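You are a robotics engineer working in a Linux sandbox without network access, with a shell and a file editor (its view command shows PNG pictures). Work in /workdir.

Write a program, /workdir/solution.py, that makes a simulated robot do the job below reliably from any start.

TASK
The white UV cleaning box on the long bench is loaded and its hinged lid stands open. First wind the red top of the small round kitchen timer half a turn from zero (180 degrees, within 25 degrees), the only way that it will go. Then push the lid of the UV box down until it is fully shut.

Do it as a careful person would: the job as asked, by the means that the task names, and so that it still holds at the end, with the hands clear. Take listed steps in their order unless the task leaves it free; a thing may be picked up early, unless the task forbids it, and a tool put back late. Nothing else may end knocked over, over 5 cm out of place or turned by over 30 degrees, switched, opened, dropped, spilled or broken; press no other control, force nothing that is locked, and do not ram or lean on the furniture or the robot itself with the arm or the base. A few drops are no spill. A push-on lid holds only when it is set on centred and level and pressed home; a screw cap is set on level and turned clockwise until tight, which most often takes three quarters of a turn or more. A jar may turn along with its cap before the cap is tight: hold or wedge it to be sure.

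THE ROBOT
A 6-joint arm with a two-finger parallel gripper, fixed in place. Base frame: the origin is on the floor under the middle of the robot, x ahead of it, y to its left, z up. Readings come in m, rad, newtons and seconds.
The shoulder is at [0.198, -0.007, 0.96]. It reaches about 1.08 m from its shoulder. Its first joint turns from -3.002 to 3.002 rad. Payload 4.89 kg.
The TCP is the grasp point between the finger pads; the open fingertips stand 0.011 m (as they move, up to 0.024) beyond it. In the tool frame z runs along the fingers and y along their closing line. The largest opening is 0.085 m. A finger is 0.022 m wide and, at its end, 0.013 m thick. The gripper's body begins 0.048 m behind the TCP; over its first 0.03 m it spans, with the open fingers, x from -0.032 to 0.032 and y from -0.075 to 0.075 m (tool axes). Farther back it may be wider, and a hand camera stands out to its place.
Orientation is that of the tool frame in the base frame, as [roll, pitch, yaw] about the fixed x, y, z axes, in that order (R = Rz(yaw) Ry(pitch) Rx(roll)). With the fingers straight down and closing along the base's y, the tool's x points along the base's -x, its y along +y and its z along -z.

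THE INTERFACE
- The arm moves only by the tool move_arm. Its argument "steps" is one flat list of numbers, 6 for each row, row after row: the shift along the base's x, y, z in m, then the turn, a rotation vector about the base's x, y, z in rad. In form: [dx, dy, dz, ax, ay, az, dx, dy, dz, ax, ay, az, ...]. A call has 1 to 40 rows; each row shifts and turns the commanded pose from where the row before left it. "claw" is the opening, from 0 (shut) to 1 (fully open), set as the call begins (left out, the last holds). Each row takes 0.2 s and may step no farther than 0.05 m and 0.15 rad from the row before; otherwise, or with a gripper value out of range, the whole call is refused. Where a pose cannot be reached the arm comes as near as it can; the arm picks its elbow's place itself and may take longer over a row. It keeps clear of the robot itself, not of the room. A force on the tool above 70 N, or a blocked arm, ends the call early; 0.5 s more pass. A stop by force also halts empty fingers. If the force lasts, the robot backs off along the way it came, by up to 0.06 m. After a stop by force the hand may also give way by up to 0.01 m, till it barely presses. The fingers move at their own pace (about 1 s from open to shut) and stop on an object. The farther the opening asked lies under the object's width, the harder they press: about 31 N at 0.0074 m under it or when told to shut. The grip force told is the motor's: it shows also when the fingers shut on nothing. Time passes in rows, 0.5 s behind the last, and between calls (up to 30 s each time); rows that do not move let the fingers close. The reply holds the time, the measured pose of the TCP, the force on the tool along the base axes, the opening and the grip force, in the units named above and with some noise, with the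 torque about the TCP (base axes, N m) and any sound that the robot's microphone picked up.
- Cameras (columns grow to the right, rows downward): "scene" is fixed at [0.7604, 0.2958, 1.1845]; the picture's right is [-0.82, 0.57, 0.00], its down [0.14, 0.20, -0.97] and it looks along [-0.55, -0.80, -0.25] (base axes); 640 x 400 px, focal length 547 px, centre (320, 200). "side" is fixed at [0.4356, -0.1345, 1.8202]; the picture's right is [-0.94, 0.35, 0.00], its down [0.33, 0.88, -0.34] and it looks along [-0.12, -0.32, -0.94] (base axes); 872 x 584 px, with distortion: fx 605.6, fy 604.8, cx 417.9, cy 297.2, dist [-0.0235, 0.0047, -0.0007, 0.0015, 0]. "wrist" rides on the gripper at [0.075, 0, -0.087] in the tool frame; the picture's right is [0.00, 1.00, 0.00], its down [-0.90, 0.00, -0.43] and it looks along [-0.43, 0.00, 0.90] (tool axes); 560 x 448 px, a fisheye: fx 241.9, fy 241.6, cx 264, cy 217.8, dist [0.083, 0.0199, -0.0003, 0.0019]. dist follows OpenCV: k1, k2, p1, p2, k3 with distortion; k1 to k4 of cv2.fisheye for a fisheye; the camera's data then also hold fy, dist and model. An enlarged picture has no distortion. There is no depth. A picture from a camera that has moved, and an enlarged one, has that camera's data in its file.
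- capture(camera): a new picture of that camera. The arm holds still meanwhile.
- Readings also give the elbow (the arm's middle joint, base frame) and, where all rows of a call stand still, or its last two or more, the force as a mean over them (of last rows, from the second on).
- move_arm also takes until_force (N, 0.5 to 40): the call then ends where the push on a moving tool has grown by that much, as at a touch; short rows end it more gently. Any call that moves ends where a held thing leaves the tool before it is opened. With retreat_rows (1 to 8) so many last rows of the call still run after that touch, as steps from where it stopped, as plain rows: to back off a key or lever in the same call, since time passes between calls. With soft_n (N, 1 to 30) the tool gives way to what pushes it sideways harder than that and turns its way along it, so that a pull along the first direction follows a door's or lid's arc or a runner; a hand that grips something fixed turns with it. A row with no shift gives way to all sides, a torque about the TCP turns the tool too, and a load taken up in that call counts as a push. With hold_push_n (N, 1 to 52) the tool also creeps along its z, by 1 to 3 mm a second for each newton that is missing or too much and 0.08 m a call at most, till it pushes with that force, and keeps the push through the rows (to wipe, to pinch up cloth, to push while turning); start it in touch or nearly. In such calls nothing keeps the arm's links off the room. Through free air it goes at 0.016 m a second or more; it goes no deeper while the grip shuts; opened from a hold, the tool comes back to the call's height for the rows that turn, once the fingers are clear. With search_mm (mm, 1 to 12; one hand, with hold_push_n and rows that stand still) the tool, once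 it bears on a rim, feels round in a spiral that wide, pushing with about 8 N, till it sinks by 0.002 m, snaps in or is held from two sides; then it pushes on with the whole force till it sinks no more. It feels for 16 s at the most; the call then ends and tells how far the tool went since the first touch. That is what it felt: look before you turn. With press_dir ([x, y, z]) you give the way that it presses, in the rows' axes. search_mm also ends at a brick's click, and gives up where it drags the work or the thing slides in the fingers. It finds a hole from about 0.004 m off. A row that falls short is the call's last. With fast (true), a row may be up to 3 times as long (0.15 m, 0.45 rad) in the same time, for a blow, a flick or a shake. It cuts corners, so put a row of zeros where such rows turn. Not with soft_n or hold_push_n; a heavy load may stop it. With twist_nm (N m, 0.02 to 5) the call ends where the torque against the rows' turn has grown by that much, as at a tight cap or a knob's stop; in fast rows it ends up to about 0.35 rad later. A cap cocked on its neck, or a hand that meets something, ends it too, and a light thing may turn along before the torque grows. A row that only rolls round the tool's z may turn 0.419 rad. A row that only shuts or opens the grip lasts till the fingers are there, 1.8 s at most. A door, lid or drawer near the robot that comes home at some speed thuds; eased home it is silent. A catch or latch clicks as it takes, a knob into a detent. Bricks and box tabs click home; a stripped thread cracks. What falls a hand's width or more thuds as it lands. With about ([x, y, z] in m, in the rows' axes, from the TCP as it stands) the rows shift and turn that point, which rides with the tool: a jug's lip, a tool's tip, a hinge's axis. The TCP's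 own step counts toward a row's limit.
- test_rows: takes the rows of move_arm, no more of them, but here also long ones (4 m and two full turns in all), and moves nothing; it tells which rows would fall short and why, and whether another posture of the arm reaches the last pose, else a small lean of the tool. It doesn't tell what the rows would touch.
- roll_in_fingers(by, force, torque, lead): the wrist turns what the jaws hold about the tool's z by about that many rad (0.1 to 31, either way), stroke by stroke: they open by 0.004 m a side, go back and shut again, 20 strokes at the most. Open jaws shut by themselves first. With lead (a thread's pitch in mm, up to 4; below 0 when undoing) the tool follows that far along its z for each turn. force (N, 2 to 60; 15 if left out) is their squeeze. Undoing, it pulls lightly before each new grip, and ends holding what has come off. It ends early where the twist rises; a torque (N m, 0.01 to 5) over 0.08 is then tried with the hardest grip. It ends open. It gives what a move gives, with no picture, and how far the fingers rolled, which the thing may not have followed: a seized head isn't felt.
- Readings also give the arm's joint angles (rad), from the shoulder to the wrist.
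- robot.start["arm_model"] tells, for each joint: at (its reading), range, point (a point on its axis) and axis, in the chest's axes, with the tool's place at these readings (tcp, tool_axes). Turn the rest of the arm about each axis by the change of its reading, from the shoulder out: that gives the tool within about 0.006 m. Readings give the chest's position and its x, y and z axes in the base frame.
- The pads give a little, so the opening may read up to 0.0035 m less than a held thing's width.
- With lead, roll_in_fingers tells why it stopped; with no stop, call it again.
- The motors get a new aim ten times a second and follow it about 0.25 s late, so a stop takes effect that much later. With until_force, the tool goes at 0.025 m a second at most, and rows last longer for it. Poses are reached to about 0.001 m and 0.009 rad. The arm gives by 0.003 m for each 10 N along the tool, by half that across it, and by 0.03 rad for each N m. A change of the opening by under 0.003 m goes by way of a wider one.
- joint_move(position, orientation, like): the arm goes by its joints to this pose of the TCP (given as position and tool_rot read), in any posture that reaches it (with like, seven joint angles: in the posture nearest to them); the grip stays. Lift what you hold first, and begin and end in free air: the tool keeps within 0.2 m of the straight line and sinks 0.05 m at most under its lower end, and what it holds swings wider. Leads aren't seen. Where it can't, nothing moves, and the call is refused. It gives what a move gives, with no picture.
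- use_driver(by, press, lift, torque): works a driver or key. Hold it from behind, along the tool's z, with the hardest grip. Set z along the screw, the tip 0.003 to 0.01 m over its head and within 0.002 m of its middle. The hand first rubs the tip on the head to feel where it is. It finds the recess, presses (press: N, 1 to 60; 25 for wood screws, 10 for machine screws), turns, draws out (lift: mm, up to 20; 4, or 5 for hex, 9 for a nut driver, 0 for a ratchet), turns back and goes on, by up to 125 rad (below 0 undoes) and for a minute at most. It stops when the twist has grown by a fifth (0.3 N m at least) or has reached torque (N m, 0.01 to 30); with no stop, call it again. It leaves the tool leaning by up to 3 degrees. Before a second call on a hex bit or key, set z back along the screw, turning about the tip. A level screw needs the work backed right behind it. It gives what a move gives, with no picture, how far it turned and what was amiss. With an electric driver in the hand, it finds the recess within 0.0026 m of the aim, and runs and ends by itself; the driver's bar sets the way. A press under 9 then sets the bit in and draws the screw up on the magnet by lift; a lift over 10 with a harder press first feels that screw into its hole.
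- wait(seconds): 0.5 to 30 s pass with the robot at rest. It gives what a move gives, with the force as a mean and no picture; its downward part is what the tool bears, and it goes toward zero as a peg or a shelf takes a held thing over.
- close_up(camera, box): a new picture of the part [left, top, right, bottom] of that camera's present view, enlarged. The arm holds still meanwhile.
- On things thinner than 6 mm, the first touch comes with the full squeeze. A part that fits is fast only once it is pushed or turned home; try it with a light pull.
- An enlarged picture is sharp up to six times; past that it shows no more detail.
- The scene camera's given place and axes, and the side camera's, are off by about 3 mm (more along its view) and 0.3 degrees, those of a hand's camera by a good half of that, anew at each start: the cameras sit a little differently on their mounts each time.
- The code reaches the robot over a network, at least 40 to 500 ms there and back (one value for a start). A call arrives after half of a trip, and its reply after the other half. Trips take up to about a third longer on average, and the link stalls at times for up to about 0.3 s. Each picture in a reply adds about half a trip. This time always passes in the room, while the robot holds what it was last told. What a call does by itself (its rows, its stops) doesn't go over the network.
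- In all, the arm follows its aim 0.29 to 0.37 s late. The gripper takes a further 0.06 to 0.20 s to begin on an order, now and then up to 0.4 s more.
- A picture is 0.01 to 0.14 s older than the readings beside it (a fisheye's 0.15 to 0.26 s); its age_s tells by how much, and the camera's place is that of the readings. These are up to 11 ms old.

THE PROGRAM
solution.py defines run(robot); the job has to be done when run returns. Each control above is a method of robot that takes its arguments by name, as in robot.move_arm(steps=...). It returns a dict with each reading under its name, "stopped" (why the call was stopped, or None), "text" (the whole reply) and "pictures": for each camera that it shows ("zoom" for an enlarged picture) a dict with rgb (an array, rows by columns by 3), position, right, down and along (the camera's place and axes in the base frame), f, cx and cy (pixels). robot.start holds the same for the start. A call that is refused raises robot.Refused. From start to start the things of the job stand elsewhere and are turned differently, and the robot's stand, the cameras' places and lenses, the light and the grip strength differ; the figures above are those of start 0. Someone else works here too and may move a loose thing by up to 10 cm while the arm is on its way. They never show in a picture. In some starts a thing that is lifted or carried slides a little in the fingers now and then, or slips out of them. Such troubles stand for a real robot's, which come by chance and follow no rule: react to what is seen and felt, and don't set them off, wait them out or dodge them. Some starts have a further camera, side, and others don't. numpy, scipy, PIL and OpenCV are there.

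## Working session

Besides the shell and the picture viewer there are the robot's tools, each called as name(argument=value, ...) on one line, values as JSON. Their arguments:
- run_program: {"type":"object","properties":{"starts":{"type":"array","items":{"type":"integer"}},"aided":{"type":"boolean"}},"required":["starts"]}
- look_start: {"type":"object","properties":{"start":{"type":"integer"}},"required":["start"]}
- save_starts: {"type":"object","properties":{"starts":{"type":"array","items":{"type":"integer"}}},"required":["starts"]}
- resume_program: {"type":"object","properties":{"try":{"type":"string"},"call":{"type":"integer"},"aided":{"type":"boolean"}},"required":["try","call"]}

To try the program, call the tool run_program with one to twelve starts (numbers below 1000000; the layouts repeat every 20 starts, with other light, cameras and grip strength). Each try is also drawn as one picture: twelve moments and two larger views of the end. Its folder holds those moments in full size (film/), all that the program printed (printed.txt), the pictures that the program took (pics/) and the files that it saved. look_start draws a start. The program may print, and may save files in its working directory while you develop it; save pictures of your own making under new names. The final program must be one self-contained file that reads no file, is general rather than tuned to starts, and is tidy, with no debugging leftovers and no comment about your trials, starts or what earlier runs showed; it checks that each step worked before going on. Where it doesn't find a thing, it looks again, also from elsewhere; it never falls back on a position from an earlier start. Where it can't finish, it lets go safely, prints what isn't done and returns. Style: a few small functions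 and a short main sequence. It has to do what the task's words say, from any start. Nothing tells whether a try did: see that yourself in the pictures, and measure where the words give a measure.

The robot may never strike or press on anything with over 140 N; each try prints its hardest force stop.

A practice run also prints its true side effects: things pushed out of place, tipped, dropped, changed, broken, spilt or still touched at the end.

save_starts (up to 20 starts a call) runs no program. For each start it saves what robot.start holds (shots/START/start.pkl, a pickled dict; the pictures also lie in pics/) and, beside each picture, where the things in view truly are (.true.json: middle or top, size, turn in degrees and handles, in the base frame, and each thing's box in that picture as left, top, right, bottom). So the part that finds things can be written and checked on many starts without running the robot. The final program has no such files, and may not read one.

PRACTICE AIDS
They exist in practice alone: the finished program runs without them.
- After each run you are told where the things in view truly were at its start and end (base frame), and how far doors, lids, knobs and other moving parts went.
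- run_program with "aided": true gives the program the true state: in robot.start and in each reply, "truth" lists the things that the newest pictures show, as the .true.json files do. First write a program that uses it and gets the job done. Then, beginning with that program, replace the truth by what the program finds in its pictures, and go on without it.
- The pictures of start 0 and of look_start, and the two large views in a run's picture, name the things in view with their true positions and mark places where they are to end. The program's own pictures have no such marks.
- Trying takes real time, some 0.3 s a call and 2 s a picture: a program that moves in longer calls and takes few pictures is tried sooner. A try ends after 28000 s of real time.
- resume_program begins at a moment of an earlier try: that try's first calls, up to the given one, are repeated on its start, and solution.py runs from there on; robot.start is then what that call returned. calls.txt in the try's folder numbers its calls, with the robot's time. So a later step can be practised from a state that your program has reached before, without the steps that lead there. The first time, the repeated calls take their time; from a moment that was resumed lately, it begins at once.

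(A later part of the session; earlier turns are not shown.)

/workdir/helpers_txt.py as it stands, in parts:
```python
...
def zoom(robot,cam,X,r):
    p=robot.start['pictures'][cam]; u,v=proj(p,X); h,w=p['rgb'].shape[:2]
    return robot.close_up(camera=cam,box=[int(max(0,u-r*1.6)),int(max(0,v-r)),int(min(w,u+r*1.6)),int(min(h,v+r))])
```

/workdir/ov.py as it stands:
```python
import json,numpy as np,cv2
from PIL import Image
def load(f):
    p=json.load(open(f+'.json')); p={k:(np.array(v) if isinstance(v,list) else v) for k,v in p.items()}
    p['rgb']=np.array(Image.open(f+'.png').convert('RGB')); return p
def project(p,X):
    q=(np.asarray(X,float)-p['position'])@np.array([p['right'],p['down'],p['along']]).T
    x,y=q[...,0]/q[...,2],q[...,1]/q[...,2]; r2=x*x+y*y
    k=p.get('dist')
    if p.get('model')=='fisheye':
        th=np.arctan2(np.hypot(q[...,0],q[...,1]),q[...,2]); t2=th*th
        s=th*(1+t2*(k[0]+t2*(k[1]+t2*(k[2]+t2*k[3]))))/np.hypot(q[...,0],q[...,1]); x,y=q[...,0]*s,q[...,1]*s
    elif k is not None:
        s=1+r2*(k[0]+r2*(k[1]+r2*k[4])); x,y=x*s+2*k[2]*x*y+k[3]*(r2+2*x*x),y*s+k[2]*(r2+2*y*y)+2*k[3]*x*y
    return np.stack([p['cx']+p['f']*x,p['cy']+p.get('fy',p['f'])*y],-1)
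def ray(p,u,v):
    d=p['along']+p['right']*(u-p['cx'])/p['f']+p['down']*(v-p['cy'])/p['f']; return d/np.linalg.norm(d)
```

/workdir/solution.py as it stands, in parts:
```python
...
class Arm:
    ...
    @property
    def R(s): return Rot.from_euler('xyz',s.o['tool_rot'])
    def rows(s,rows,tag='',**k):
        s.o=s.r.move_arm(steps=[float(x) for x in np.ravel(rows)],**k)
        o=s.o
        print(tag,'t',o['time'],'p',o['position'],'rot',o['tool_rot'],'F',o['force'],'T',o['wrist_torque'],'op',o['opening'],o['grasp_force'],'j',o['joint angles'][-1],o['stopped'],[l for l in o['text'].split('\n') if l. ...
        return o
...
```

```bash
cd /workdir && cp solution.py aided_cradle.py && cat > vis.py <<'E'
import cv2
import numpy as np
from scipy.optimize import least_squares
from scipy.spatial.transform import Rotation

UP = np.array([0.0, 0.0, 1.0])

TIMER_RADIUS = 0.031
DOME = [(0.031, 0.0), (0.0305, 0.004), (0.026, 0.012), (0.018, 0.018)]

HALF_WIDTH, DEPTH, HEIGHT, WALL = 0.11, 0.152, 0.107, 0.012
LID_LENGTH, LID_THICKNESS = 0.153, 0.011


def project(pic, points):
    """Pixels of base-frame points; points behind the camera land outside the picture."""
    q = (points - pic["position"]) @ np.array([pic["right"], pic["down"], pic["along"]]).T
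    xy = q[..., :2] / np.maximum(q[..., 2:], 1e-3)
    r = np.linalg.norm(xy, axis=-1, keepdims=True) + 1e-9
    if pic.get("model") == "fisheye":
        a = np.arctan(r)
        xy = xy * a / r * np.polyval(np.r_[pic["dist"][::-1], 1], a * a)
    elif "dist" in pic:
        xy = xy * np.polyval([pic["dist"][1], pic["dist"][0], 1], r * r)
    return xy * [pic["f"], pic.get("fy", pic["f"])] + [pic["cx"], pic["cy"]]


def redness(rgb):
    c = cv2.GaussianBlur(rgb.astype(np.float32), (0, 0), 0.8)
    return (c[..., 0] - c[..., 1:].max(-1)) / (c[..., 0] + 20)


def ring(radius, height, angles):
    return np.stack(np.broadcast_arrays(radius * np.cos(angles), radius * np.sin(angles), height), -1)


def find_dome(pic):
    """Middle of the red top's lower rim, from the red patch whose outline fits it best."""
    angles = np.linspace(0, 2 * np.pi, 48, endpoint=False)
    shape = np.vstack([ring(r, h, angles) for r, h in DOME])
    ways = ring(1, 0, angles)[:, :2].T
    mask = cv2.morphologyEx((redness(pic["rgb"]) > 0.22).astype(np.uint8), cv2.MORPH_OPEN, np.ones((3, 3)))
    best, best_misfit = None, 1.0
    for outline in cv2.findContours(mask, cv2.RETR_EXTERNAL, cv2.CHAIN_APPROX_NONE)[0]:
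        (u, v), radius = cv2.minEnclosingCircle(outline)
        if radius < 6 or cv2.contourArea(outline) < 1.3 * radius ** 2:
            continue
        extent = (outline[:, 0] @ ways).max(0)
        ray = pic["along"] * pic["f"] + pic["right"] * (u - pic["cx"]) + pic["down"] * (v - pic["cy"])
        fit = least_squares(lambda c: (project(pic, c + shape) @ ways).max(0) - extent,
                            pic["position"] + ray * TIMER_RADIUS / radius)
        misfit = fit.fun.std() / radius
        if misfit < best_misfit:
            best, best_misfit = fit.x, misfit
    return best, best_misfit
E
python3 - <<'E'
import pickle,json,glob
from vis import *
from ov import load
np.set_printoptions(precision=3,suppress=True)
for i in range(40):
    s=pickle.load(open(f'shots/{i}/start.pkl','rb'))
    T={t['name']:t for f in glob.glob(f'shots/{i}/pics/*.true.json') for t in json.load(open(f))['things']}
    c=np.array(T['dial']['centre']); o=''
    for cam,p in s['pictures'].items():
        x,m=find_dome(p)
        o+=f' {cam[:2]} '+('None            ' if x is None else f'{np.round((x-c)*1000).astype(int)} {m:.3f}')
    print(i,o)
E
```

```text
0  sc [-22 -33 -29] 0.026 wr None             si [ -1 -10 -49] 0.007
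1  sc [-33  -1 -21] 0.021 wr [ 22   6 -27] 0.025 si [  6  -3 -26] 0.013
2  sc [-38 -25 -23] 0.030 wr [-3  0 -4] 0.008 si [ -7   1 -24] 0.011
3  sc [  5 -42 -23] 0.025 wr [ 62  22 -65] 0.033 si [  3  -7 -26] 0.010
4  sc [  11 -107  -40] 0.047 wr [ -7 -22 -23] 0.017 si [ -4  -6 -34] 0.011
5  sc [-15 -14 -16] 0.021 wr [ 25 -13 -28] 0.026 si [  4  -9 -24] 0.011
6  sc [-18 -12 -16] 0.018 wr [ 39  -4 -41] 0.024 si [ 19  -2 -29] 0.013
7  sc [-12 -36 -30] 0.018 wr [ 212  192 -337] 0.193 si [ 11  -6 -67] 0.010
8  sc [ -5 -17 -17] 0.021 wr [-1 -1  0] 0.013 si [  9 -12 -69] 0.058
9  sc [-85 -88 -45] 0.045 wr [  1  -1 -10] 0.011 si [ -4  -7 -40] 0.009
10  sc [-53 -19 -41] 0.036 wr [  4   4 -18] 0.013 si [ -3  -7 -26] 0.008
11  sc [ 16 -29 -21] 0.021 wr [  5   1 -15] 0.010 si [  7   0 -21] 0.012
12  sc [-50 -16 -31] 0.029 wr [  0  -1 -16] 0.015 si [ -13  -26 -208] 0.112
13  sc [-26 -27 -29] 0.027 wr [ 20  13 -28] 0.019 si [  8 -10 -53] 0.013
14  sc [-29 -13 -21] 0.022 wr [121  44 -78] 0.053 si [  7  -6 -43] 0.009
15  sc [-41 -10 -27] 0.019 wr [  2   2 -19] 0.016 si [ -1  -3 -18] 0.010
16  sc [-18 -32 -30] 0.020 wr [ 14   9 -30] 0.019 si [ 4  2 -9] 0.011
17  sc [-41   4 -29] 0.026 wr [  6  16 -30] 0.015 si [ -7   1 -23] 0.008
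18  sc [ -8 -51 -26] 0.033 wr None             si [  3 -14 -40] 0.014
19  sc [  6 -35 -33] 0.016 wr [ 150  136 -228] 0.161 si [ 11   7 -38] 0.014
20  sc [-32   3 -26] 0.017 wr None             si [  5  -2 -39] 0.010
21  sc [-35 -29 -30] 0.029 wr None             si [ 10  -9 -51] 0.010
22  sc [-29 -25 -28] 0.017 wr [ 11   6 -28] 0.023 si [  2  -6 -28] 0.013
23  sc [-25 -11 -25] 0.016 wr [  9 -13 -25] 0.013 si [  5  -5 -26] 0.011
24  sc [ 30  11 -39] 0.021 wr [ -8  -7 -22] 0.009 si [  2  -5 -35] 0.013
25  sc [-14 -17 -18] 0.022 wr [110  14 -71] 0.032 si [ 14  -6 -45] 0.012
26  sc [-11  -8 -23] 0.012 wr None             si [ 22  -5 -35] 0.009
27  sc [-112  -46  -47] 0.046 wr [ 26  16 -44] 0.025 si [  4   1 -27] 0.011
28  sc [-68 -40 -23] 0.044 wr [  7   3 -18] 0.012 si [  0  -7 -20] 0.009
29  sc [ -3 -47 -23] 0.038 wr [ -3  -3 -16] 0.012 si [  4   8 -31] 0.008
30  sc [-26  -3 -19] 0.019 wr [ 30  28 -33] 0.027 si [ -2  -7 -26] 0.007
31  sc [  8 -24 -16] 0.019 wr [ 45  58 -49] 0.030 si [  9  10 -23] 0.009
32  sc [-40   0 -36] 0.021 wr [  2   0 -22] 0.012 si [  20   -8 -173] 0.095
33  sc [-30 -38 -23] 0.033 wr [ 50  10 -51] 0.029 si [  5  -4 -13] 0.011
34  sc [-22 -86 -42] 0.040 wr [ 25 -20 -42] 0.019 si [  0  -7 -26] 0.010
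35  sc [-44  -2 -26] 0.023 wr [-3 -1 -8] 0.008 si [ -2  -2 -20] 0.010
36  sc [-30 -27 -27] 0.019 wr None             si [  0   0 -32] 0.009
37  sc [-18 -29 -25] 0.022 wr [  5   5 -20] 0.013 si [  2  -2 -12] 0.009
38  sc [-33 -35 -30] 0.029 wr [ 63  22 -84] 0.032 si [  7  -6 -35] 0.011
39  sc [-26 -12 -25] 0.019 wr [  3  -1 -16] 0.012 si [  6   1 -37] 0.014
```

```bash
cd /workdir && python3 - <<'E'
import pickle,json,glob
from vis import *
from ov import load
np.set_printoptions(precision=4,suppress=True)
fs=sorted(glob.glob('runs/005_start9/pics/*zoom.png'))+['runs/004_start8/pics/004_zoom.png','runs/003_start8/pics/001_zoom.png','runs/002_start1/pics/002_zoom.png']+sorted(glob.glob('runs/003_start8/pics/*zoom.png'))[-1:]
P=[load(f[:-4]) for f in fs]
angles = np.linspace(0, 2 * np.pi, 48, endpoint=False); ways = ring(1, 0, angles)[:, :2].T
E=[];C=[]
for p in P:
    m=(redness(p['rgb'])>.22).astype(np.uint8)
    o=max(cv2.findContours(m,cv2.RETR_EXTERNAL,cv2.CHAIN_APPROX_NONE)[0],key=cv2.contourArea)
    E.append((o[:,0]@ways).max(0)+.5); C.append(find_dome(p)[0])
def res(x):
    sh=np.vstack([ring(r,h,angles) for r,h in [(.031,0),(x[0],x[1]),(x[2],x[3]),(x[4],x[5])]])
    return np.concatenate([((project(p,x[6+3*i:9+3*i]+sh)@ways).max(0)-e)/p['f']*np.linalg.norm(c-p['position'])*1000 for i,(p,e,c) in enumerate(zip(P,E,C))])
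f=least_squares(res,np.r_[.030,.004,.026,.01,.018,.0135,np.ravel(C)],loss='soft_l1',f_scale=.2,x_scale=.001)
print(f.x[:6]); print(np.c_[f.x[6:].reshape(-1,3),f.fun.reshape(len(P),-1).std(1)])
print(json.load(open('runs/005_start9/log.json'))['c1'])
E
```

```text
[ 0.0306  0.0023  0.0284  0.0074  0.0265 -0.0034]
[[ 0.3691  0.0338  0.8009  0.0912]
 [ 0.3677  0.0328  0.8003  0.0936]
 [ 0.3684  0.0313  0.8007  0.1384]
 [ 0.3703  0.0316  0.8009  0.1977]
 [ 0.3702  0.0331  0.8007  0.0531]
 [ 0.3687  0.0338  0.8005  0.0829]
 [ 0.4886 -0.3391  0.8057  0.0764]
 [ 0.4927 -0.3367  0.8025  0.1082]
 [ 0.5962 -0.277   0.8032  0.0524]
 [ 0.4936 -0.3352  0.8026  0.118 ]]
[0.367, 0.033, 0.803]
```

```bash
cd /workdir && sed -i 's/^DOME = .*/DOME = [(0.031, 0.0), (0.0306, 0.0023), (0.0284, 0.0074), (0.018, 0.0135)]/; s/extent = (outline\[:, 0\] @ ways).max(0)/extent = (outline[:, 0] @ ways).max(0) + 0.5/' vis.py && cat >> vis.py <<'E'


BODY = np.array([[-0.11, 0.002, -0.105], [0.11, 0.152, -0.002]])
LID = np.array([[-0.11, 0.003, -0.001], [0.11, 0.153, 0.011]])
OPENING = BODY + [[0.012, 0.012, 0], [-0.012, -0.012, 0]]


def block_edges(block, spacing):
    """Points on a block's edges, each with the edge's direction and the signs of its two faces."""
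    rows = []
    for axis in range(3):
        count = round((block[1, axis] - block[0, axis]) / spacing)
        for signs in ([-1, -1], [-1, 1], [1, -1], [1, 1]):
            faces = np.insert(signs, axis, 0)
            for share in (np.arange(count) + 0.5) / max(count, 1):
                point = block[0] + (block[1] - block[0]) * np.insert(np.greater(signs, 0) * 1.0, axis, share)
                rows.append([point, np.eye(3)[axis], faces])
    return np.array(rows, np.float32)


def edge_distances(pic):
    """For each of eight directions, every pixel's distance to the nearest edge running that way."""
    grey = cv2.GaussianBlur(np.log(pic["rgb"].mean(-1, dtype=np.float32) + 20), (0, 0), 0.9)
    gx, gy = (cv2.Sobel(grey, cv2.CV_32F, *d) for d in ((1, 0), (0, 1)))
    floor = max(0.05, 2.5 * float(np.median(np.hypot(gx, gy))))
    edges = cv2.Canny(np.int16(gx * 1000), np.int16(gy * 1000), floor * 1000, floor * 2000, L2gradient=True) > 0
    way = np.arctan2(gx, -gy) * 8 / np.pi
    maps = [cv2.distanceTransform(np.uint8(~(edges & (abs((way - k + 4) % 8 - 4) < 0.9))), cv2.DIST_L2, 3)
            for k in range(8)]
    return np.array(maps)


def box_match(pic, distances, poses, tolerance, spacing):
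    """How well (0 to 1) the box's visible edges lie on the picture's, for poses [x, y, z, yaw, lid angle]."""
    rim = block_edges(OPENING, spacing)
    body = np.vstack([block_edges(BODY, spacing), rim[rim[:, 2, 2] > 0] * [[1], [1], [1]]])
    turn = Rotation.from_euler("z", poses[:, 3:4]).as_matrix()
    lid_turn = Rotation.from_euler("xz", poses[:, [4, 3]]).as_matrix()
    hits = shown = 0
    height, width = distances.shape[1:]
    for edges, axes in ((body, turn), (block_edges(LID, spacing), lid_turn)):
        points, ways, faces = edges.transpose(1, 0, 2)
        eye = (pic["position"] - poses[:, None, :3]) @ axes
        seen = ((eye - points) * faces > 0).any(-1)
        a, b = (project(pic, poses[:, None, :3] + p @ axes.transpose(0, 2, 1)) for p in (points, points + 0.002 * ways))
        way = np.rint(np.arctan2(b[..., 1] - a[..., 1], b[..., 0] - a[..., 0]) * 8 / np.pi).astype(int) % 8
        u, v = np.rint(np.clip(a, 0, [width - 1, height - 1])).astype(int).transpose(2, 0, 1)
        inside = (u > 0) & (u < width - 1) & (v > 0) & (v < height - 1)
        pixels = tolerance * pic["f"] / np.linalg.norm(eye, axis=-1)
        hits += (seen * inside / (1 + (distances[way, v, u] / pixels) ** 2)).sum(1)
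        shown += seen.sum(1)
    return hits / shown


def refine_box(pic, distances, pose, spread, tolerances):
    rng = np.random.default_rng(0)
    for tolerance in tolerances:
        poses = pose + spread * rng.standard_normal((400, 5))
        scores = box_match(pic, distances, poses, tolerance, 0.015)
        best = poses[np.argsort(scores)[-25:]]
        pose, spread = best.mean(0), 0.7 * best.std(0) * 1.3 + 0.3 * spread
    return pose, scores.max()


def find_box(pic, hinge_z):
    distances = edge_distances(pic)
    x, y = np.mgrid[-1.1:1.1:0.015, -1.1:1.1:0.015].reshape(2, -1)
    spots = np.c_[x, y, np.full(x.size, hinge_z)]
    pixels = project(pic, spots)
    spots = spots[(abs(np.hypot(x, y) - 0.8) < 0.35) & (pixels > 0).all(1) & (pixels < pic["rgb"].shape[1::-1]).all(1)]
    facing = np.arctan2(spots[:, 0], -spots[:, 1])
    sets = [np.c_[spots, facing + off, np.full(len(spots), np.radians(75))] for off in np.radians(np.arange(-64, 65, 8))]
    scores = np.concatenate([box_match(pic, distances, poses, 0.008, 0.035) for poses in sets])
    poses = np.vstack(sets)
    fits = []
    for _ in range(5):
        seed = poses[scores.argmax()]
        scores[np.linalg.norm((poses - seed) * [1, 1, 1, 0.15, 0], axis=1) < 0.04] = 0
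        fits.append(refine_box(pic, distances, seed, np.array([0.012, 0.012, 0.004, 0.08, 0.15]), np.geomspace(0.006, 0.003, 8)))
    return sorted(fits, key=lambda f: -f[1])
E
cat > tbox.py <<'E'
import pickle,json,glob,time,sys
from vis import *
from multiprocessing import Pool
np.set_printoptions(precision=3,suppress=True)
def one(i):
    s=pickle.load(open(f'shots/{i}/start.pkl','rb'))
    T={t['name']:t for f in glob.glob(f'shots/{i}/pics/*.true.json') for t in json.load(open(f))['things']}
    l=T['UV box lid']; tr=np.r_[l['pivot'],np.arctan2(l['axis'][1],l['axis'][0]),np.radians(70)]
    o=''
    for cam in sys.argv[1].split(','):
        p=s['pictures'][cam]; t=time.time()
        F=find_box(p,.862)
        e=(F[0][0]-tr); e[3]=(e[3]+np.pi)%(2*np.pi)-np.pi
        wrong=max([f[1] for f in F if np.linalg.norm(f[0][:2]-tr[:2])>.05]+[0])
        o+=f' {cam[:2]} {np.round(e*[1000,1000,1000,57.3,57.3]).astype(int)} {F[0][1]:.2f}/{wrong:.2f}'
    return f'{i} {o} {time.time()-t:.0f}s'
with Pool(2) as P:
    for r in P.imap(one,range(int(sys.argv[2]),int(sys.argv[3]))): print(r)
E
OMP_NUM_THREADS=1 python3 tbox.py scene,side,wrist 0 20
```

```text
0  sc [ -3   0 -10   1  -1] 0.75/0.58 si [-4 -5 -3  0 -1] 0.79/0.57 wr [-186  230   13   90    8] 0.62/0.62 4s
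1  sc [-5 -6 -2  0  0] 0.80/0.54 si [ 4 -3 -7  0  0] 0.77/0.56 wr [-2 -2 -1  0  0] 0.75/0.52 4s
2  sc [-5  0 -1  0  0] 0.72/0.51 si [-3 -2 -3  0 -1] 0.83/0.00 wr [ -2  -4  -3   0 -72] 0.62/0.44 5s
3  sc [ 6 -2  3  0 -1] 0.73/0.00 si [ 1 -6 -4  0  0] 0.79/0.55 wr [ 1 -2 -6  0  0] 0.76/0.49 4s
4  sc [ 13 -21  -8   0   1] 0.73/0.38 si [-3  2 -6  1  0] 0.80/0.56 wr [ 0  1 -3  1  0] 0.70/0.40 4s
5  sc [-12 -12  -3   0   0] 0.70/0.00 si [ 0 -6 -4  0  0] 0.78/0.00 wr [  2 141  -4   4 -24] 0.41/0.41 4s
6  sc [ 0 -8 -1  1 -1] 0.73/0.37 si [ 5 -2 -4  0  0] 0.82/0.54 wr [ -1  -1  -1   0 -81] 0.62/0.51 3s
7  sc [ 3 -7 -3  0 -1] 0.75/0.00 si [ 2  0 -4  0  0] 0.77/0.61 wr [-1 -1 -7  0 -7] 0.53/0.48 4s
8  sc [ 0 -7 -6  0 -1] 0.79/0.00 si [ 0 -5 -4  0  0] 0.77/0.00 wr [  0   0  -1   0 -65] 0.62/0.44 4s
9  sc [  1 -12  -2   1   0] 0.71/0.00 si [ 0 -2 -3  0 -1] 0.76/0.57 wr [ -4 -15 -13   0   2] 0.47/0.44 4s
10  sc [ 3  1 -4  0  0] 0.82/0.42 si [ 28   6   7 -14 -14] 0.53/0.52 wr [ 0 -4 -6  0  0] 0.77/0.47 4s
11  sc [ 12 -16  -6   0   0] 0.74/0.00 si [ 3 -2 -3  0  3] 0.74/0.00 wr [ 2 -4 -2  1  0] 0.62/0.48 3s
12  sc [-7 -5 -3  0  0] 0.81/0.00 si [-5  0 -8  0  0] 0.77/0.52 wr [ -4  -3  -6   0 -43] 0.62/0.47 4s
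13  sc [-1  1 -9  0 -1] 0.78/0.52 si [-2 -3 -6  0  0] 0.82/0.50 wr [ 3  0 -4  0  0] 0.60/0.46 4s
14  sc [-18 -10  -4   0   1] 0.74/0.00 si [ 0 -1 -1  0  0] 0.78/0.56 wr [-385  110   12    3    4] 0.45/0.45 5s
15  sc [-11  -5  -2   0   0] 0.79/0.44 si [ 0 -3 -5  0 -1] 0.64/0.51 wr [ 0 -5 -7  0  0] 0.67/0.38 4s
16  sc [ -4 -14  -9   0   0] 0.73/0.00 si [  2  -3 -11   0   0] 0.71/0.54 wr [ 0 -5 -3  0 -1] 0.73/0.50 4s
17  sc [ 1  4 -1  0  0] 0.81/0.00 si [-2 -2 -5  0 -1] 0.77/0.59 wr [-1 -5 -3  0  0] 0.74/0.50 4s
18  sc [ 4 -8  0  0 -1] 0.76/0.00 si [  0 -10  -5   0   0] 0.77/0.50 wr [-598  109    7  -91   13] 0.48/0.48 4s
19  sc [  1 -10  -5   0   1] 0.71/0.00 si [ 3  8 -9 -1  5] 0.49/0.49 wr [-2 -5 -1  0 -1] 0.73/0.48 4s
```

```bash
cd /workdir && cat > tscale.py <<'E'
import glob,json,sys
from vis import *
from ov import load
from PIL import Image
R=sys.argv[1]
fs=sorted(glob.glob(R+'/pics/*zoom.png'))[-5:]
az=np.radians(np.arange(0,360,.25)); z=np.arange(.004,-.036,-.00025)
pan=np.zeros((len(z),len(az),3),np.uint8); best=np.full(len(az),-1.)
for f in fs:
    p=load(f[:-4]); c,m=find_dome(p)
    q=project(p,c+ring(.031,z[:,None],az)).astype(np.float32)
    s=cv2.remap(p['rgb'],q[...,0],q[...,1],cv2.INTER_LINEAR)
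    v=p['position']-c; w=np.cos(az-np.arctan2(v[1],v[0]))
    pan[:,w>best]=s[:,w>best]; best=np.maximum(best,w); print(c,m)
for k in range(4): pan[int((.004+.01*k)/.00025),::8]=(0,255,0)
Image.fromarray(pan).save('m1.png')
E
python3 tscale.py runs/005_start9; python3 -c "
import json
for d,t in json.load(open('/workdir/runs/005_start9/log.json'))['round']: print(d['now'],t and t['yaw'])"
```

```text
[0.36771239 0.03281071 0.80028082] 0.003008203638692843
[0.36841854 0.03129119 0.80066826] 0.004257648433225142
[0.37041697 0.03162074 0.8007026 ] 0.006026023181688018
[0.37021946 0.03314585 0.80066951] 0.0019786545801275366
[0.36868567 0.03385082 0.80044666] 0.002719583417018376
184.1 31.0
183.9 31.0
183.7 31.0
183.5 31.0
183.3 31.0
```

View /workdir/m1.png

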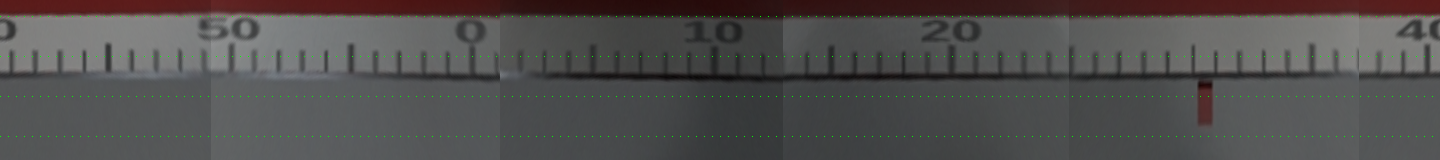

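```bash
cd /workdir && cat > main.py <<'E'
"""Wind the kitchen timer half a turn, then push the lid of the UV box shut.

A box pose is [x, y, z, yaw, lid angle] of the hinge's middle. The box's own axes
run along the hinge, towards its front, and up. Lengths are in m.
"""
import itertools

import cv2
import numpy as np
from scipy import ndimage
from scipy.optimize import least_squares
from scipy.spatial.transform import Rotation

UP = np.array([0.0, 0.0, 1.0])
FULL_OPENING = 0.085
SHUT_TIP = 0.024            # how far the shut fingertips stand beyond the TCP

# The timer, measured from the middle of its red top's lower rim.
TIMER_RADIUS = 0.031
TOP_HEIGHT = 0.0135
DOME = [(TIMER_RADIUS, 0.0), (0.0306, 0.0023), (0.0284, 0.0074), (0.018, TOP_HEIGHT)]
NUMERAL_HEIGHTS = np.linspace(-0.001, -0.006, 8)
INDEX_HEIGHTS = np.linspace(-0.019, -0.025, 8)
BENCH_DEPTH = 0.0485
HIGH, LOW, GRIP = 0.22, 0.065, 0.011    # TCP heights: to search, to inspect, to hold the top
WIND_TO = 185.0             # degrees; the running timer goes back by 6 degrees a minute

# The UV box: opposite corners of its parts, measured from the hinge.
HINGE_HEIGHT = 0.107
BODY = np.array([[-0.11, 0.002, -0.105], [0.11, 0.152, -0.002]])
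CAVITY = BODY + [[0.012, 0.012, 0], [-0.012, -0.012, 0]]
LID = np.array([[-0.11, 0.003, -0.001], [0.11, 0.153, 0.011]])
BESIDE_HANDLE = 0.075
LID_GAP = 0.055             # opening of the fingers that straddle the lid's edge
GAP_TIP = 0.020             # how far the fingertips then stand beyond the TCP


class Unfinished(Exception):
    """A step of the job could not be done."""


class Arm:
    """The robot together with its latest readings."""

    def __init__(self, robot):
        self.robot, self.state = robot, robot.start

    @property
    def position(self):
        return np.array(self.state["position"])

    @property
    def rotation(self):
        return Rotation.from_euler("xyz", self.state["tool_rot"])

    @property
    def wrist_angle(self):
        return self.state["joint angles"][-1]

    def rows(self, rows, **options):
        """Run the rows and a still one after them; tell whether they ran to their end."""
        self.state = self.robot.move_arm(steps=np.ravel(rows).tolist() + [0.0] * 6, **options)
        return not self.state["stopped"]

    def move(self, position, rotation=None, step=0.04, **options):
        """Move in a straight line; tell whether the tool got there."""
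        shift = position - self.position
        turn = np.zeros(3) if rotation is None else (rotation * self.rotation.inv()).as_rotvec()
        count = min(39, int(max(np.linalg.norm(shift) / step, np.linalg.norm(turn) / 0.14)) + 1)
        ran = self.rows([np.r_[shift, turn] / count] * count, **options)
        return ran and np.linalg.norm(position - self.position) < 0.008

    def go(self, position, rotation=None, **options):
        """Move through what should be free air."""
        if not self.move(position, rotation, **options):
            raise Unfinished(f"the hand did not get to {np.round(position, 3)}")

    def roll_to(self, angle, step=0.35, **options):
        """Turn the last joint to this angle; with the fingers down, more is clockwise."""
        by = angle - self.wrist_angle
        count = int(abs(by) / step) + 1
        return self.rows([np.r_[0, 0, 0, self.rotation.apply(UP) * by / count]] * count, **options)

    def look(self, camera="wrist"):
        return self.robot.capture(camera=camera)["pictures"][camera]

    def zoom(self, pic, point, radius):
        """Enlarge the part of the wrist's view in which pic shows this ball."""
        pixel = project(pic, point)
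        half = pic["f"] * radius / np.linalg.norm(point - pic["position"])
        box = np.clip([pixel - half, pixel + half], 0, pic["rgb"].shape[1::-1])
        return self.robot.close_up(camera="wrist", box=box.astype(int).ravel().tolist())["pictures"]["zoom"]


# ---------------------------------------------------------------- pictures

def project(pic, points):
    """Pixels of base-frame points."""
    q = (points - pic["position"]) @ np.array([pic["right"], pic["down"], pic["along"]]).T
    xy = q[..., :2] / np.maximum(q[..., 2:], 1e-3)
    r = np.linalg.norm(xy, axis=-1, keepdims=True) + 1e-9
    if pic.get("model") == "fisheye":
        a = np.arctan(r)
        xy = xy * a / r * np.polyval(np.r_[pic["dist"][::-1], 1], a * a)
    elif "dist" in pic:
        xy = xy * np.polyval([pic["dist"][1], pic["dist"][0], 1], r * r)
    return xy * [pic["f"], pic.get("fy", pic["f"])] + [pic["cx"], pic["cy"]]


def new_views(arm):
    """Pictures of every camera: as the arm stands, then with the hand at other places."""
    for bearing in (None, -0.4, -1.0, 0.2):
        if bearing is not None:
            arm.go(np.r_[arm.position[:2], 1.12], claw=1)
            arm.roll_to(0)
            arm.go(np.array([0.48 * np.cos(bearing), 0.48 * np.sin(bearing), 1.15]), tool_rotation(bearing + np.pi))
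        for camera in arm.robot.start["pictures"]:
            yield arm.look(camera)


def tool_rotation(yaw, lean=0.0):
    """Fingers down and the camera towards yaw, with the wrist leaning over to the camera's side."""
    return Rotation.from_euler("xyz", [np.pi, lean, yaw])


# ---------------------------------------------------------------- the timer

def redness(rgb):
    colour = rgb.astype(np.float32)
    return (colour[..., 0] - colour[..., 1:].max(-1)) / (colour[..., 0] + 20)


def ring(radius, height, angles):
    return np.stack(np.broadcast_arrays(radius * np.cos(angles), radius * np.sin(angles), height), -1)


def find_dome(pic):
    """Where the timer is, from a red patch with the outline of its top; None if there is none."""
    angles = np.linspace(0, 2 * np.pi, 48, endpoint=False)
    dome = np.vstack([ring(radius, height, angles) for radius, height in DOME])
    ways = ring(1, 0, angles)[:, :2].T
    red = np.uint8(redness(cv2.GaussianBlur(pic["rgb"], (0, 0), 0.8)) > 0.22)
    outlines = cv2.findContours(red, cv2.RETR_EXTERNAL, cv2.CHAIN_APPROX_NONE)[0]
    for outline in sorted(outlines, key=cv2.contourArea, reverse=True):
        (u, v), radius = cv2.minEnclosingCircle(outline)
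        if radius < 7 or cv2.contourArea(outline) < 1.2 * radius ** 2:
            continue
        extent = (outline[:, 0] @ ways).max(0) + 0.5
        ray = pic["along"] * pic["f"] + pic["right"] * (u - pic["cx"]) + pic["down"] * (v - pic["cy"])
        fit = least_squares(lambda c: (project(pic, c + dome) @ ways).max(0) - extent,
                            pic["position"] + ray * TIMER_RADIUS / radius)
        if fit.fun.std() < 0.3 + 0.02 * radius and 0.5 < fit.x[2] < 1.0:
            return fit.x
    return None


def read_scale(pics, centres):
    """Degrees from the dial's zero to the red index on the base; None if they can't be made out."""
    angles = np.radians(np.arange(360))
    facing, ink, index = [], [], []
    for pic, centre in zip(pics, centres):
        heights = np.r_[NUMERAL_HEIGHTS, INDEX_HEIGHTS][:, None]
        pixels = project(pic, centre + ring(TIMER_RADIUS, heights, angles)).astype(np.float32)
        band, base = np.split(cv2.remap(cv2.GaussianBlur(pic["rgb"], (0, 0), 1), pixels, None, cv2.INTER_LINEAR), 2)
        grey, red = band.mean((0, 2)) + 1, redness(base).mean(0)
        facing.append(ring(1, 0, angles) @ (pic["position"] - centre))
        ink.append(1 - grey / ndimage.grey_closing(grey, 21, mode="wrap"))
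        index.append(red - ndimage.median_filter(red, 15, mode="wrap"))
    nearest = np.argmax(facing, 0)
    ink, index = np.choose(nearest, ink), np.choose(nearest, index)
    # A numeral stands every 60 degrees. The zero has the least ink but for the place opposite it.
    numerals = ndimage.gaussian_filter1d(ink, 5, mode="wrap").reshape(6, 60)
    phase = numerals.sum(0).argmax()
    blank, zero = np.argsort(numerals[:, phase])[:2]
    if (blank - zero) % 6 != 3 or index.max() < 0.08:
        return None
    return (index.argmax() - 60 * zero - phase + 30) % 360 - 30


def hover_over_timer(arm):
    """Bring the open hand close above the timer, following it if it is moved; give the last picture."""
    for pic in new_views(arm):
        centre, height = find_dome(pic), HIGH
        for _ in range(6):
            if centre is None:
                break
            expected = centre
            arm.go(expected + height * UP, tool_rotation(arm.state["tool_rot"][2]), claw=1)
            pic = arm.look()
            centre = find_dome(pic)
            near = centre is not None and np.linalg.norm(centre - expected) < (0.008 if height == LOW else 0.03)
            if near and height == LOW:
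                return pic, centre
            height = LOW if near else HIGH
    raise Unfinished("the timer was not found")


def inspect_timer(arm):
    """Look at the timer from all round; give its place and its reading (None if unreadable)."""
    centre = None
    for offset in (0.0, 0.3, -0.3):
        pic, seen = hover_over_timer(arm)
        pics = []
        for angle in np.radians([144, 72, 0, -72, -144]) + offset:
            arm.roll_to(angle)
            pics.append(arm.zoom(pic, seen - 0.01 * UP, 0.045))
        centres = [find_dome(p) for p in pics]
        arm.roll_to(-np.pi / 2)
        if any(c is None or np.linalg.norm(c - seen) > 0.015 for c in centres):
            continue
        centre, reading = np.mean(centres, 0), read_scale(pics, centres)
        if reading is not None:
            return centre, reading
    if centre is None:
        raise Unfinished("the timer could not be seen from all round")
    return centre, None


def feel_timer(arm, centre):
    """The timer's place with its height taken from a light touch; None if nothing was felt."""
    arm.go(centre + (TOP_HEIGHT + SHUT_TIP + 0.015) * UP, claw=0)
    missed = arm.move(arm.position - 0.028 * UP, step=0.002, until_force=3)
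    felt = np.r_[centre[:2], arm.position[2] - SHUT_TIP - TOP_HEIGHT]
    arm.go(centre + LOW * UP, claw=1)
    return None if missed or abs(felt[2] - centre[2]) > 0.011 else felt


def turn_top(arm, centre, degrees):
    """Grip the top and turn it clockwise, pressing so that the base stays put; give the degrees turned."""
    turned = 0.0
    arm.roll_to(-np.radians(degrees) / 2)
    if arm.move(centre + GRIP * UP, step=0.005, until_force=4):
        seen = find_dome(arm.look())
        if seen is not None and np.linalg.norm((seen - centre)[:2]) < 0.008:
            arm.rows([], claw=0)
            if abs(arm.state["opening"] - 2 * TIMER_RADIUS) < 0.004:
                first = arm.wrist_angle
                arm.rows(np.zeros((3, 6)), hold_push_n=10)
                arm.roll_to(first + np.radians(degrees), step=0.14, hold_push_n=10, twist_nm=0.6)
                turned = np.degrees(arm.wrist_angle - first)
    arm.rows([], claw=1)
    arm.go(arm.position + LOW * UP)
    return turned


def wind_timer(arm):
    """Wind the timer until its scale shows half a turn; give the height of the bench."""
    wound, felt = 0.0, None
    for _ in range(5):
        centre, reading = inspect_timer(arm)
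        if felt is not None and reading is not None:
            wound = reading
        if wound > 200:
            raise Unfinished(f"the timer stands at {wound:.0f} degrees")
        if wound > 172:
            print(f"Timer wound to {wound:.0f} degrees", "by its scale" if reading else "by the wrist; scale unreadable")
            arm.go(centre + HIGH * UP)
            return felt[2] - BENCH_DEPTH
        touch = feel_timer(arm, centre)
        if touch is not None:
            felt = touch
            wound += turn_top(arm, felt, WIND_TO - wound)
    raise Unfinished(f"the timer got to {wound:.0f} degrees only")


# ---------------------------------------------------------------- the UV box

def block_edges(block, spacing):
    """Points on a block's edges, each with the edge's direction and the signs of its two faces."""
    rows = []
    for axis, signs in itertools.product(range(3), itertools.product((-1, 1), repeat=2)):
        count = round((block[1, axis] - block[0, axis]) / spacing)
        faces = np.insert(signs, axis, 0)
        for i in range(count):
            share = np.where(faces == 0, (i + 0.5) / count, faces > 0)
            rows.append([block[0] + share * (block[1] - block[0]), np.eye(3)[axis], faces])
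    return np.array(rows)


def edge_distances(pic):
    """For each of eight directions, every pixel's distance to the nearest edge that runs that way."""
    grey = cv2.GaussianBlur(np.log(pic["rgb"].mean(-1, dtype=np.float32) + 20), (0, 0), 0.9)
    gx, gy = (1000 * cv2.Sobel(grey, cv2.CV_32F, *order) for order in ((1, 0), (0, 1)))
    floor = max(50.0, 2.5 * float(np.median(np.hypot(gx, gy))))
    edges = cv2.Canny(np.int16(gx), np.int16(gy), floor, 2 * floor, L2gradient=True) > 0
    way = np.arctan2(gx, -gy) * 8 / np.pi
    masks = [edges & (abs((way - k + 4) % 8 - 4) < 0.9) for k in range(8)]
    return np.array([cv2.distanceTransform(np.uint8(~mask), cv2.DIST_L2, 3) for mask in masks]).clip(0, 1000)


def box_match(pic, distances, poses, tolerance, spacing=0.015):
    """For each pose, the share of the box's visible edges that lie on edges of the picture."""
    rim = block_edges(CAVITY, spacing)
    parts = [(np.vstack([block_edges(BODY, spacing), rim[rim[:, 2, 2] > 0]]), Rotation.from_euler("z", poses[:, 3:4])),
             (block_edges(LID, spacing), Rotation.from_euler("xz", poses[:, [4, 3]]))]
    last_pixel = np.array(distances.shape[:0:-1]) - 1
    hits = shown = 0
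    for edges, rotation in parts:
        points, ways, faces = edges.transpose(1, 0, 2)
        axes, origin = rotation.as_matrix(), poses[:, None, :3]
        eye = (pic["position"] - origin) @ axes
        visible = ((eye - points) * faces > 0).any(-1)
        a, b = (project(pic, origin + p @ axes.transpose(0, 2, 1)) for p in (points, points + 0.002 * ways))
        way = np.rint(np.arctan2(b[..., 1] - a[..., 1], b[..., 0] - a[..., 0]) * 8 / np.pi).astype(int) % 8
        u, v = np.rint(a.clip(0, last_pixel)).astype(int).transpose(2, 0, 1)
        miss = distances[way, v, u] * np.linalg.norm(eye, axis=-1) / pic["f"]
        hits += (visible * ((a > 0) & (a < last_pixel)).all(-1) / (1 + (miss / tolerance) ** 2)).sum(1)
        shown += visible.sum(1)
    return hits / shown


def refine_box(pic, distances, pose, spread, tolerance):
    """Narrow a cloud of poses down to the best match; give that match and its pose."""
    rng = np.random.default_rng(0)
    for slack in np.geomspace(2.5 * tolerance, tolerance, 10):
        poses = pose + spread * rng.standard_normal((400, 5))
        scores = box_match(pic, distances, poses, slack)
        best = poses[np.argsort(scores)[-25:]]
        pose, spread = best.mean(0), 0.9 * best.std(0) + 0.3 * np.asarray(spread)
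    return scores.max(), pose


def find_box(pic, hinge_z):
    """Search all places within reach for the open box, its front to the robot; None if it isn't seen."""
    distances = edge_distances(pic)
    x, y = np.mgrid[-1.15:1.15:0.015, -1.15:1.15:0.015].reshape(2, -1)
    grid = np.c_[x, y, np.full(x.size, hinge_z), np.arctan2(x, -y), np.full(x.size, 1.3)]
    pixels = project(pic, grid[:, :3])
    grid = grid[(abs(np.hypot(x, y) - 0.8) < 0.35) & ((pixels > 0) & (pixels < pic["rgb"].shape[1::-1])).all(1)]
    if not len(grid):
        return None
    turned = [grid + [0, 0, 0, yaw, 0] for yaw in np.radians(np.arange(-64, 65, 8))]
    scores = np.concatenate([box_match(pic, distances, poses, 0.008, 0.035) for poses in turned])
    poses, fits = np.vstack(turned), []
    for _ in range(4):
        seed = poses[scores.argmax()]
        scores[np.linalg.norm((poses - seed) * [1, 1, 1, 0.15, 0], axis=1) < 0.04] = 0
        fits.append(refine_box(pic, distances, seed, [0.012, 0.012, 0.004, 0.08, 0.15], 0.003))
    score, pose = max(fits, key=lambda fit: fit[0])
    return pose if score > 0.63 and pose[4] > 0.5 else None


def box_point(box, across, front, up):
    return box[:3] + Rotation.from_euler("z", box[3]).apply([across, front, up])


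def measure_box(arm, box, hinge_z):
    """Look at the box from close before it; give its exact pose, or None if it isn't there."""
    arm.go(box_point(box, 0, 0.25, 0.2), tool_rotation(box[3] + np.pi / 2, 0.45), claw=1)
    pic = arm.zoom(arm.look(), box_point(box, 0, 0.07, 0.01), 0.19)
    distances = edge_distances(pic)
    fits = [refine_box(pic, distances, np.r_[box[:4], lid], [0.01, 0.01, 0.006, 0.03, 0.15], 0.002)
            for lid in (0.0, 0.4, 0.8, 1.2, 1.6)]
    score, pose = max(fits, key=lambda fit: fit[0])
    if score < 0.55 or abs(pose[2] - hinge_z) > 0.015:
        return None
    return np.r_[pose[:2], hinge_z, pose[3:]]


def locate_box(arm, hinge_z):
    """Find the box in a wide view and confirm it from close by."""
    arm.roll_to(0)
    for pic in itertools.chain([arm.robot.start["pictures"]["scene"]], new_views(arm)):
        box = find_box(pic, hinge_z)
        box = None if box is None else measure_box(arm, box, hinge_z)
        if box is not None:
            return box
    raise Unfinished("the UV box was not found")


def straddle(box, front, up, overlap):
    """TCP that has this point on the lower finger's pad, with the tool leaning 45 degrees to stay under the shelf."""
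    beyond, aside = overlap - GAP_TIP, LID_GAP / 2
    return box_point(box, BESIDE_HANDLE, front - (beyond + aside) / np.sqrt(2), up + (aside - beyond) / np.sqrt(2))


def lower_lid(arm, box):
    """Push the lid's edge round its hinge with one finger while the other keeps it from slamming."""
    angles = np.linspace(box[4] - 0.13, 0.16, 24)
    path = [straddle(box, LID[1, 1] * np.cos(a), LID[1, 1] * np.sin(a), 0.014 + 0.015 * (a - 0.16)) for a in angles]
    arm.go(path[0] - 0.08 * arm.rotation.apply(UP), claw=LID_GAP / FULL_OPENING)
    if arm.move(path[0], step=0.005, until_force=5):
        shifts = np.diff([arm.position] + path[1:], axis=0)
        arm.rows(np.c_[shifts, np.zeros_like(shifts)], until_force=8)
    arm.move(arm.position + box_point(box, 0, 0.03, 0) - box[:3], step=0.003, until_force=8)
    arm.go(arm.position - 0.06 * arm.rotation.apply(UP))


def press_lid(arm, box):
    """Press the lid's front down with a fingertip; give how far above its shut place it stopped."""
    shut = straddle(box, 0.128, LID[1, 2] + 0.0056, 0)
    arm.go(shut + 0.08 * UP, claw=LID_GAP / FULL_OPENING)
    if arm.move(shut + 0.012 * UP, step=0.005, until_force=8):
        arm.move(shut - 0.012 * UP, step=0.0015, until_force=8)
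    height = arm.position[2] - shut[2]
    arm.go(shut + 0.08 * UP)
    return height


def shut_lid(arm, bench_z):
    """Push the lid down until both touch and sight find it shut."""
    hinge_z = bench_z + HINGE_HEIGHT
    box = locate_box(arm, hinge_z)
    for _ in range(3):
        quarter = Rotation.from_euler("z", np.pi / 2 if arm.wrist_angle > 0 else -np.pi / 2)
        arm.go(arm.position, tool_rotation(box[3] + np.pi / 2, np.pi / 4) * quarter.inv())
        if box[4] > 0.45:
            lower_lid(arm, box)
        height = press_lid(arm, box)
        box = measure_box(arm, box, hinge_z)
        if box is None:
            box = locate_box(arm, hinge_z)
        elif abs(height) < 0.005 and box[4] < 0.06:
            print("Lid pushed shut")
            return
    raise Unfinished("the lid is not shut")


# ---------------------------------------------------------------- the job

def let_go(arm):
    """Open the fingers and draw them back along their own line."""
    arm.rows([], claw=1)
    arm.move(arm.position - 0.08 * arm.rotation.apply(UP), step=0.005, until_force=15)


def run(robot):
    arm = Arm(robot)
    left = "winding the timer and shutting the lid"
    try:
        bench_z = wind_timer(arm)
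        left = "shutting the lid"
        shut_lid(arm, bench_z)
    except (Unfinished, robot.Refused) as why:
        print(f"Not done: {left} ({why})")
        let_go(arm)
E
cat > devtail.py <<'E'


# ---- dev logging
import json as _json
_out=open('dev.txt','w')
def _log(*a): print(*a,file=_out,flush=True)
def _fmt(v):
    if isinstance(v,dict): return 'pic'
    if isinstance(v,(tuple,list)): return '('+', '.join(_fmt(x) for x in v)+')'
    if isinstance(v,np.ndarray): return np.array2string(v,precision=4,suppress_small=True)
    return f'{v:.4f}' if isinstance(v,float) else str(v)
def _wrap(n):
    f=globals()[n]
    def g(*a,**k):
        r=f(*a,**k); _log('  ->',n,_fmt(r)); return r
    globals()[n]=g
for _n in ['find_dome','read_scale','inspect_timer','feel_timer','turn_top','wind_timer','refine_box','find_box','measure_box','press_lid']: _wrap(_n)
class _Proxy:
    def __init__(s,r): s.r=r; s.start=r.start; s.Refused=r.Refused; s.last={}
    def __getattr__(s,n):
        def g(**k):
            o=getattr(s.r,n)(**k)
            if n=='move_arm':
                _log('move',len(k['steps'])//6,{a:round(b,2) for a,b in k.items() if a!='steps'},'t',o['time'],o['position'],o['tool_rot'],'F',o['force'],'op',o['opening'],o['grasp_force'],'j',o['joint angles'][-1],(o['stopped'] or '')[:60],[l for l in o['text'].split('\n') if l.startswith('heard')])
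            else: _log(n,k)
            for t in o.get('truth',[]):
                if t['name'] in ('dial','UV box lid','kitchen timer','UV box'):
                    v=(t.get('pivot',t['centre']),t.get('now',t.get('yaw')))
                    if s.last.get(t['name'])!=v: s.last[t['name']]=v; _log('    TRUTH',t['name'],v)
            return o
        return g
_run=run
def run(robot): _run(_Proxy(robot))
E
cat main.py devtail.py > solution.py
```

```text
(no output)
```

run_program(starts=[4], aided=true)

```text
start 4: the program ran to its end; ended at 184 s after 97 calls; force stops 0; side effects: none; picture: runs/007_start4/film.png
truly, at the start (base frame, m): dial middle [0.333, -0.321, 0.803], turned to 0.0 degrees (shut 0.0, open 355.0); UV box lid middle [0.83, -0.335, 0.937], turned to 70.0 degrees (shut 0.0, open 100.0); water bottle middle [0.87, 0.02, 1.338], turned -90.0 degrees; wash bottle middle [0.87, -0.11, 1.341], turned -90.0 degrees; lab beaker middle [0.565, -0.015, 0.802], turned -90.0 degrees; kitchen scale tare button middle [0.529, 0.095, 0.774], slid to -0.0 (shut 0.0, open 0.002); wash bottle's jet cap middle [0.87, -0.11, 1.426], turned -90.0 degrees; kitchen scale middle [0.615, 0.15, 0.764], turned -90.0 degrees
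truly, at the end (base frame, m): dial middle [0.335, -0.318, 0.803], turned to 164.9 degrees (shut 0.0, open 355.0); UV box lid middle [0.774, -0.335, 0.867], turned to -0.0 degrees (shut 0.0, open 100.0); cotton bud middle [0.836, -0.394, 1.275], turned -91.0 degrees; cotton bud middle [0.843, -0.395, 1.275], turned -90.0 degrees; cotton bud box middle [0.86, -0.395, 1.283], turned -90.0 degrees; cotton bud box lid middle [0.86, -0.395, 1.298], turned -90.0 degrees; UV box start button middle [0.697, -0.395, 0.804], slid to -0.0 (shut 0.0, open 0.003); blue wiping cloth middle [0.578, -0.378, 0.758]; small funnel middle [0.775, -0.335, 0.8], turned -90.0 degrees; spray bottle middle [0.86, -0.24, 1.405], turned -90.0 degrees; pink mixing spatula middle [0.578, -0.235, 0.757], turned -6.0 degrees; UV box middle [0.775, -0.335, 0.807], turned -90.0 degrees; UV box plug middle [0.956, -0.21, 1.045], turned -90.0 degrees; white stir bar middle [0.555, -0.14, 0.767], turned -60.0 degrees; trinket dish middle [0.555, -0.14, 0.767], turned -90.0 degrees; wash bottle middle [0.87, -0.11, 1.341], turned -90.0 degrees
truly, parts that move: dial turns from 0 (shut) to 355 (open) degrees: 0 at the start, 0 to 179.1 on the way, 164.9 at the end; UV box lid turns from 0 (shut) to 100 (open) degrees: 70 at the start, -0 to 70 on the way, -0 at the end; kitchen scale tare button slides from 0 (shut) to 2 (open) mm: -0 at the start, -0 to -0 on the way, -0 at the end; UV box start button slides from 0 (shut) to 3 (open) mm: -0 at the start, -0 to -0 on the way, -0 at the end; stir knob turns from 0 (shut) to 180 (open) degrees: 0 at the start, 0 to 0 on the way, 0 at the end; heat knob turns from 0 (shut) to 180 (open) degrees: 0 at the start, 0 to 0 on the way, 0 at the end
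Timer wound to 175 degrees by its scale
Not done: shutting the lid (the lid is not shut)
```

```bash
cd /workdir && grep -v "^capture\|^close_up" runs/007_start4/dev.txt | grep -v "TRUTH dial\|refine_box" | cut -c1-170 | awk 'NR>=19 && NR<=72' | grep -v "^move [0-9]* {} "; grep "measure_box\|press_lid" runs/007_start4/dev.txt
```

```text
  -> read_scale 0
  -> inspect_timer ([ 0.3333 -0.3203  0.8035], 0)
move 2 {'claw': 0} t 23.0 [0.3332, -0.3207, 0.8553] [3.129, 0.0, -2.754] F [0.6, 0.7, 0.1] op 0.0 17.8 j -1.576  []
move 16 {'until_force': 3} t 25.7 [0.3332, -0.3204, 0.8409] [3.129, 0.0, -2.754] F [-0.2, 0.8, 0.6] op 0.0 17.6 j -1.576 stopped in row 10: the force on the tool changed 
move 2 {'claw': 1} t 27.0 [0.3339, -0.319, 0.8689] [3.135, 0.0, -2.754] F [-0.8, 0.3, -0.3] op 0.0599 0.1 j -1.573  []
  -> feel_timer [ 0.3333 -0.3203  0.8034]
move 12 {'until_force': 4} t 31.6 [0.334, -0.3192, 0.8147] [3.135, 0.0, -2.714] F [-0.5, -0.6, 0.1] op 0.0847 0.0 j -1.614  []
  -> find_dome [ 0.3341 -0.3196  0.8027]
move 1 {'claw': 0} t 34.3 [0.3337, -0.3193, 0.8151] [3.135, 0.0, -2.714] F [0.1, -0.4, 2.8] op 0.0618 21.8 j -1.614  []
    TRUTH kitchen timer ([0.332, -0.32, 0.772], 43.0)
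move 4 {'hold_push_n': 10} t 36.0 [0.3338, -0.3193, 0.815] [3.135, 0.0, -2.714] F [-0.3, 1.7, 8.2] op 0.0618 21.5 j -1.614  []
move 25 {'hold_push_n': 10, 'twist_nm': 0.6} t 41.8 [0.3335, -0.3191, 0.8146] [-3.141, 0.002, 0.34] F [-2.0, 3.6, 11.9] op 0.0618 21.8 j 1.614  []
    TRUTH kitchen timer ([0.335, -0.318, 0.772], 37.0)
move 1 {'claw': 1} t 43.7 [0.3335, -0.3191, 0.8146] [-3.141, 0.002, 0.34] F [-0.7, -0.4, -0.6] op 0.0853 0.1 j 1.614  []
  -> turn_top 184.9508
  -> find_dome [ 0.3408 -0.3473  0.7945]
move 5 {'claw': 1} t 47.5 [0.3411, -0.3483, 1.0134] [3.138, 0.002, 0.34] F [0.0, 0.2, 0.5] op 0.0853 0.1 j 1.606  []
  -> find_dome [ 0.3355 -0.3171  0.806 ]
move 2 {'claw': 1} t 49.1 [0.3358, -0.3167, 1.0271] [-3.141, 0.0, 0.342] F [-0.4, 0.4, -0.4] op 0.0853 0.1 j 1.62  []
  -> find_dome [ 0.3357 -0.3171  0.8057]
move 5 {'claw': 1} t 51.3 [0.3376, -0.3156, 0.871] [-3.141, 0.0, 0.342] F [0.2, -0.2, 0.4] op 0.0853 0.0 j 1.627  []
  -> find_dome [ 0.3349 -0.318   0.804 ]
  -> find_dome [ 0.3342 -0.3177  0.8035]
  -> find_dome [ 0.335  -0.3186  0.8038]
  -> find_dome [ 0.3359 -0.3184  0.8036]
  -> find_dome [ 0.3357 -0.3174  0.8035]
  -> find_dome [ 0.3352 -0.3166  0.8033]
  -> read_scale None
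  -> find_dome [ 0.3402 -0.342   0.7965]
move 5 {'claw': 1} t 66.6 [0.3405, -0.3406, 1.0181] [-3.142, 0.004, -2.752] F [-0.8, 0.2, 0.3] op 0.0853 0.1 j -1.581  []
  -> find_dome [ 0.3351 -0.3182  0.8033]
move 5 {'claw': 1} t 68.8 [0.3372, -0.3212, 0.8659] [-3.14, -0.007, -2.752] F [0.6, -0.4, -0.6] op 0.0853 0.0 j -1.564  []
  -> find_dome [ 0.336  -0.3173  0.8027]
  -> find_dome [ 0.3345 -0.3175  0.8034]
  -> find_dome [ 0.3345 -0.3183  0.8034]
  -> find_dome [ 0.3356 -0.3184  0.8034]
  -> find_dome [ 0.3359 -0.3175  0.8033]
  -> find_dome [ 0.3353 -0.3167  0.8031]
  -> read_scale 175
  -> measure_box [ 0.854  -0.3334  0.8619  1.5745  1.2187]
  -> press_lid -0.0091
  -> measure_box [ 0.8582 -0.3346  0.8619  1.5729 -0.0783]
  -> press_lid -0.0117
  -> measure_box [ 0.8558 -0.3334  0.8619  1.5796 -0.059 ]
  -> press_lid -0.0109
  -> measure_box [ 0.8564 -0.3337  0.8619  1.5792 -0.0799]
```

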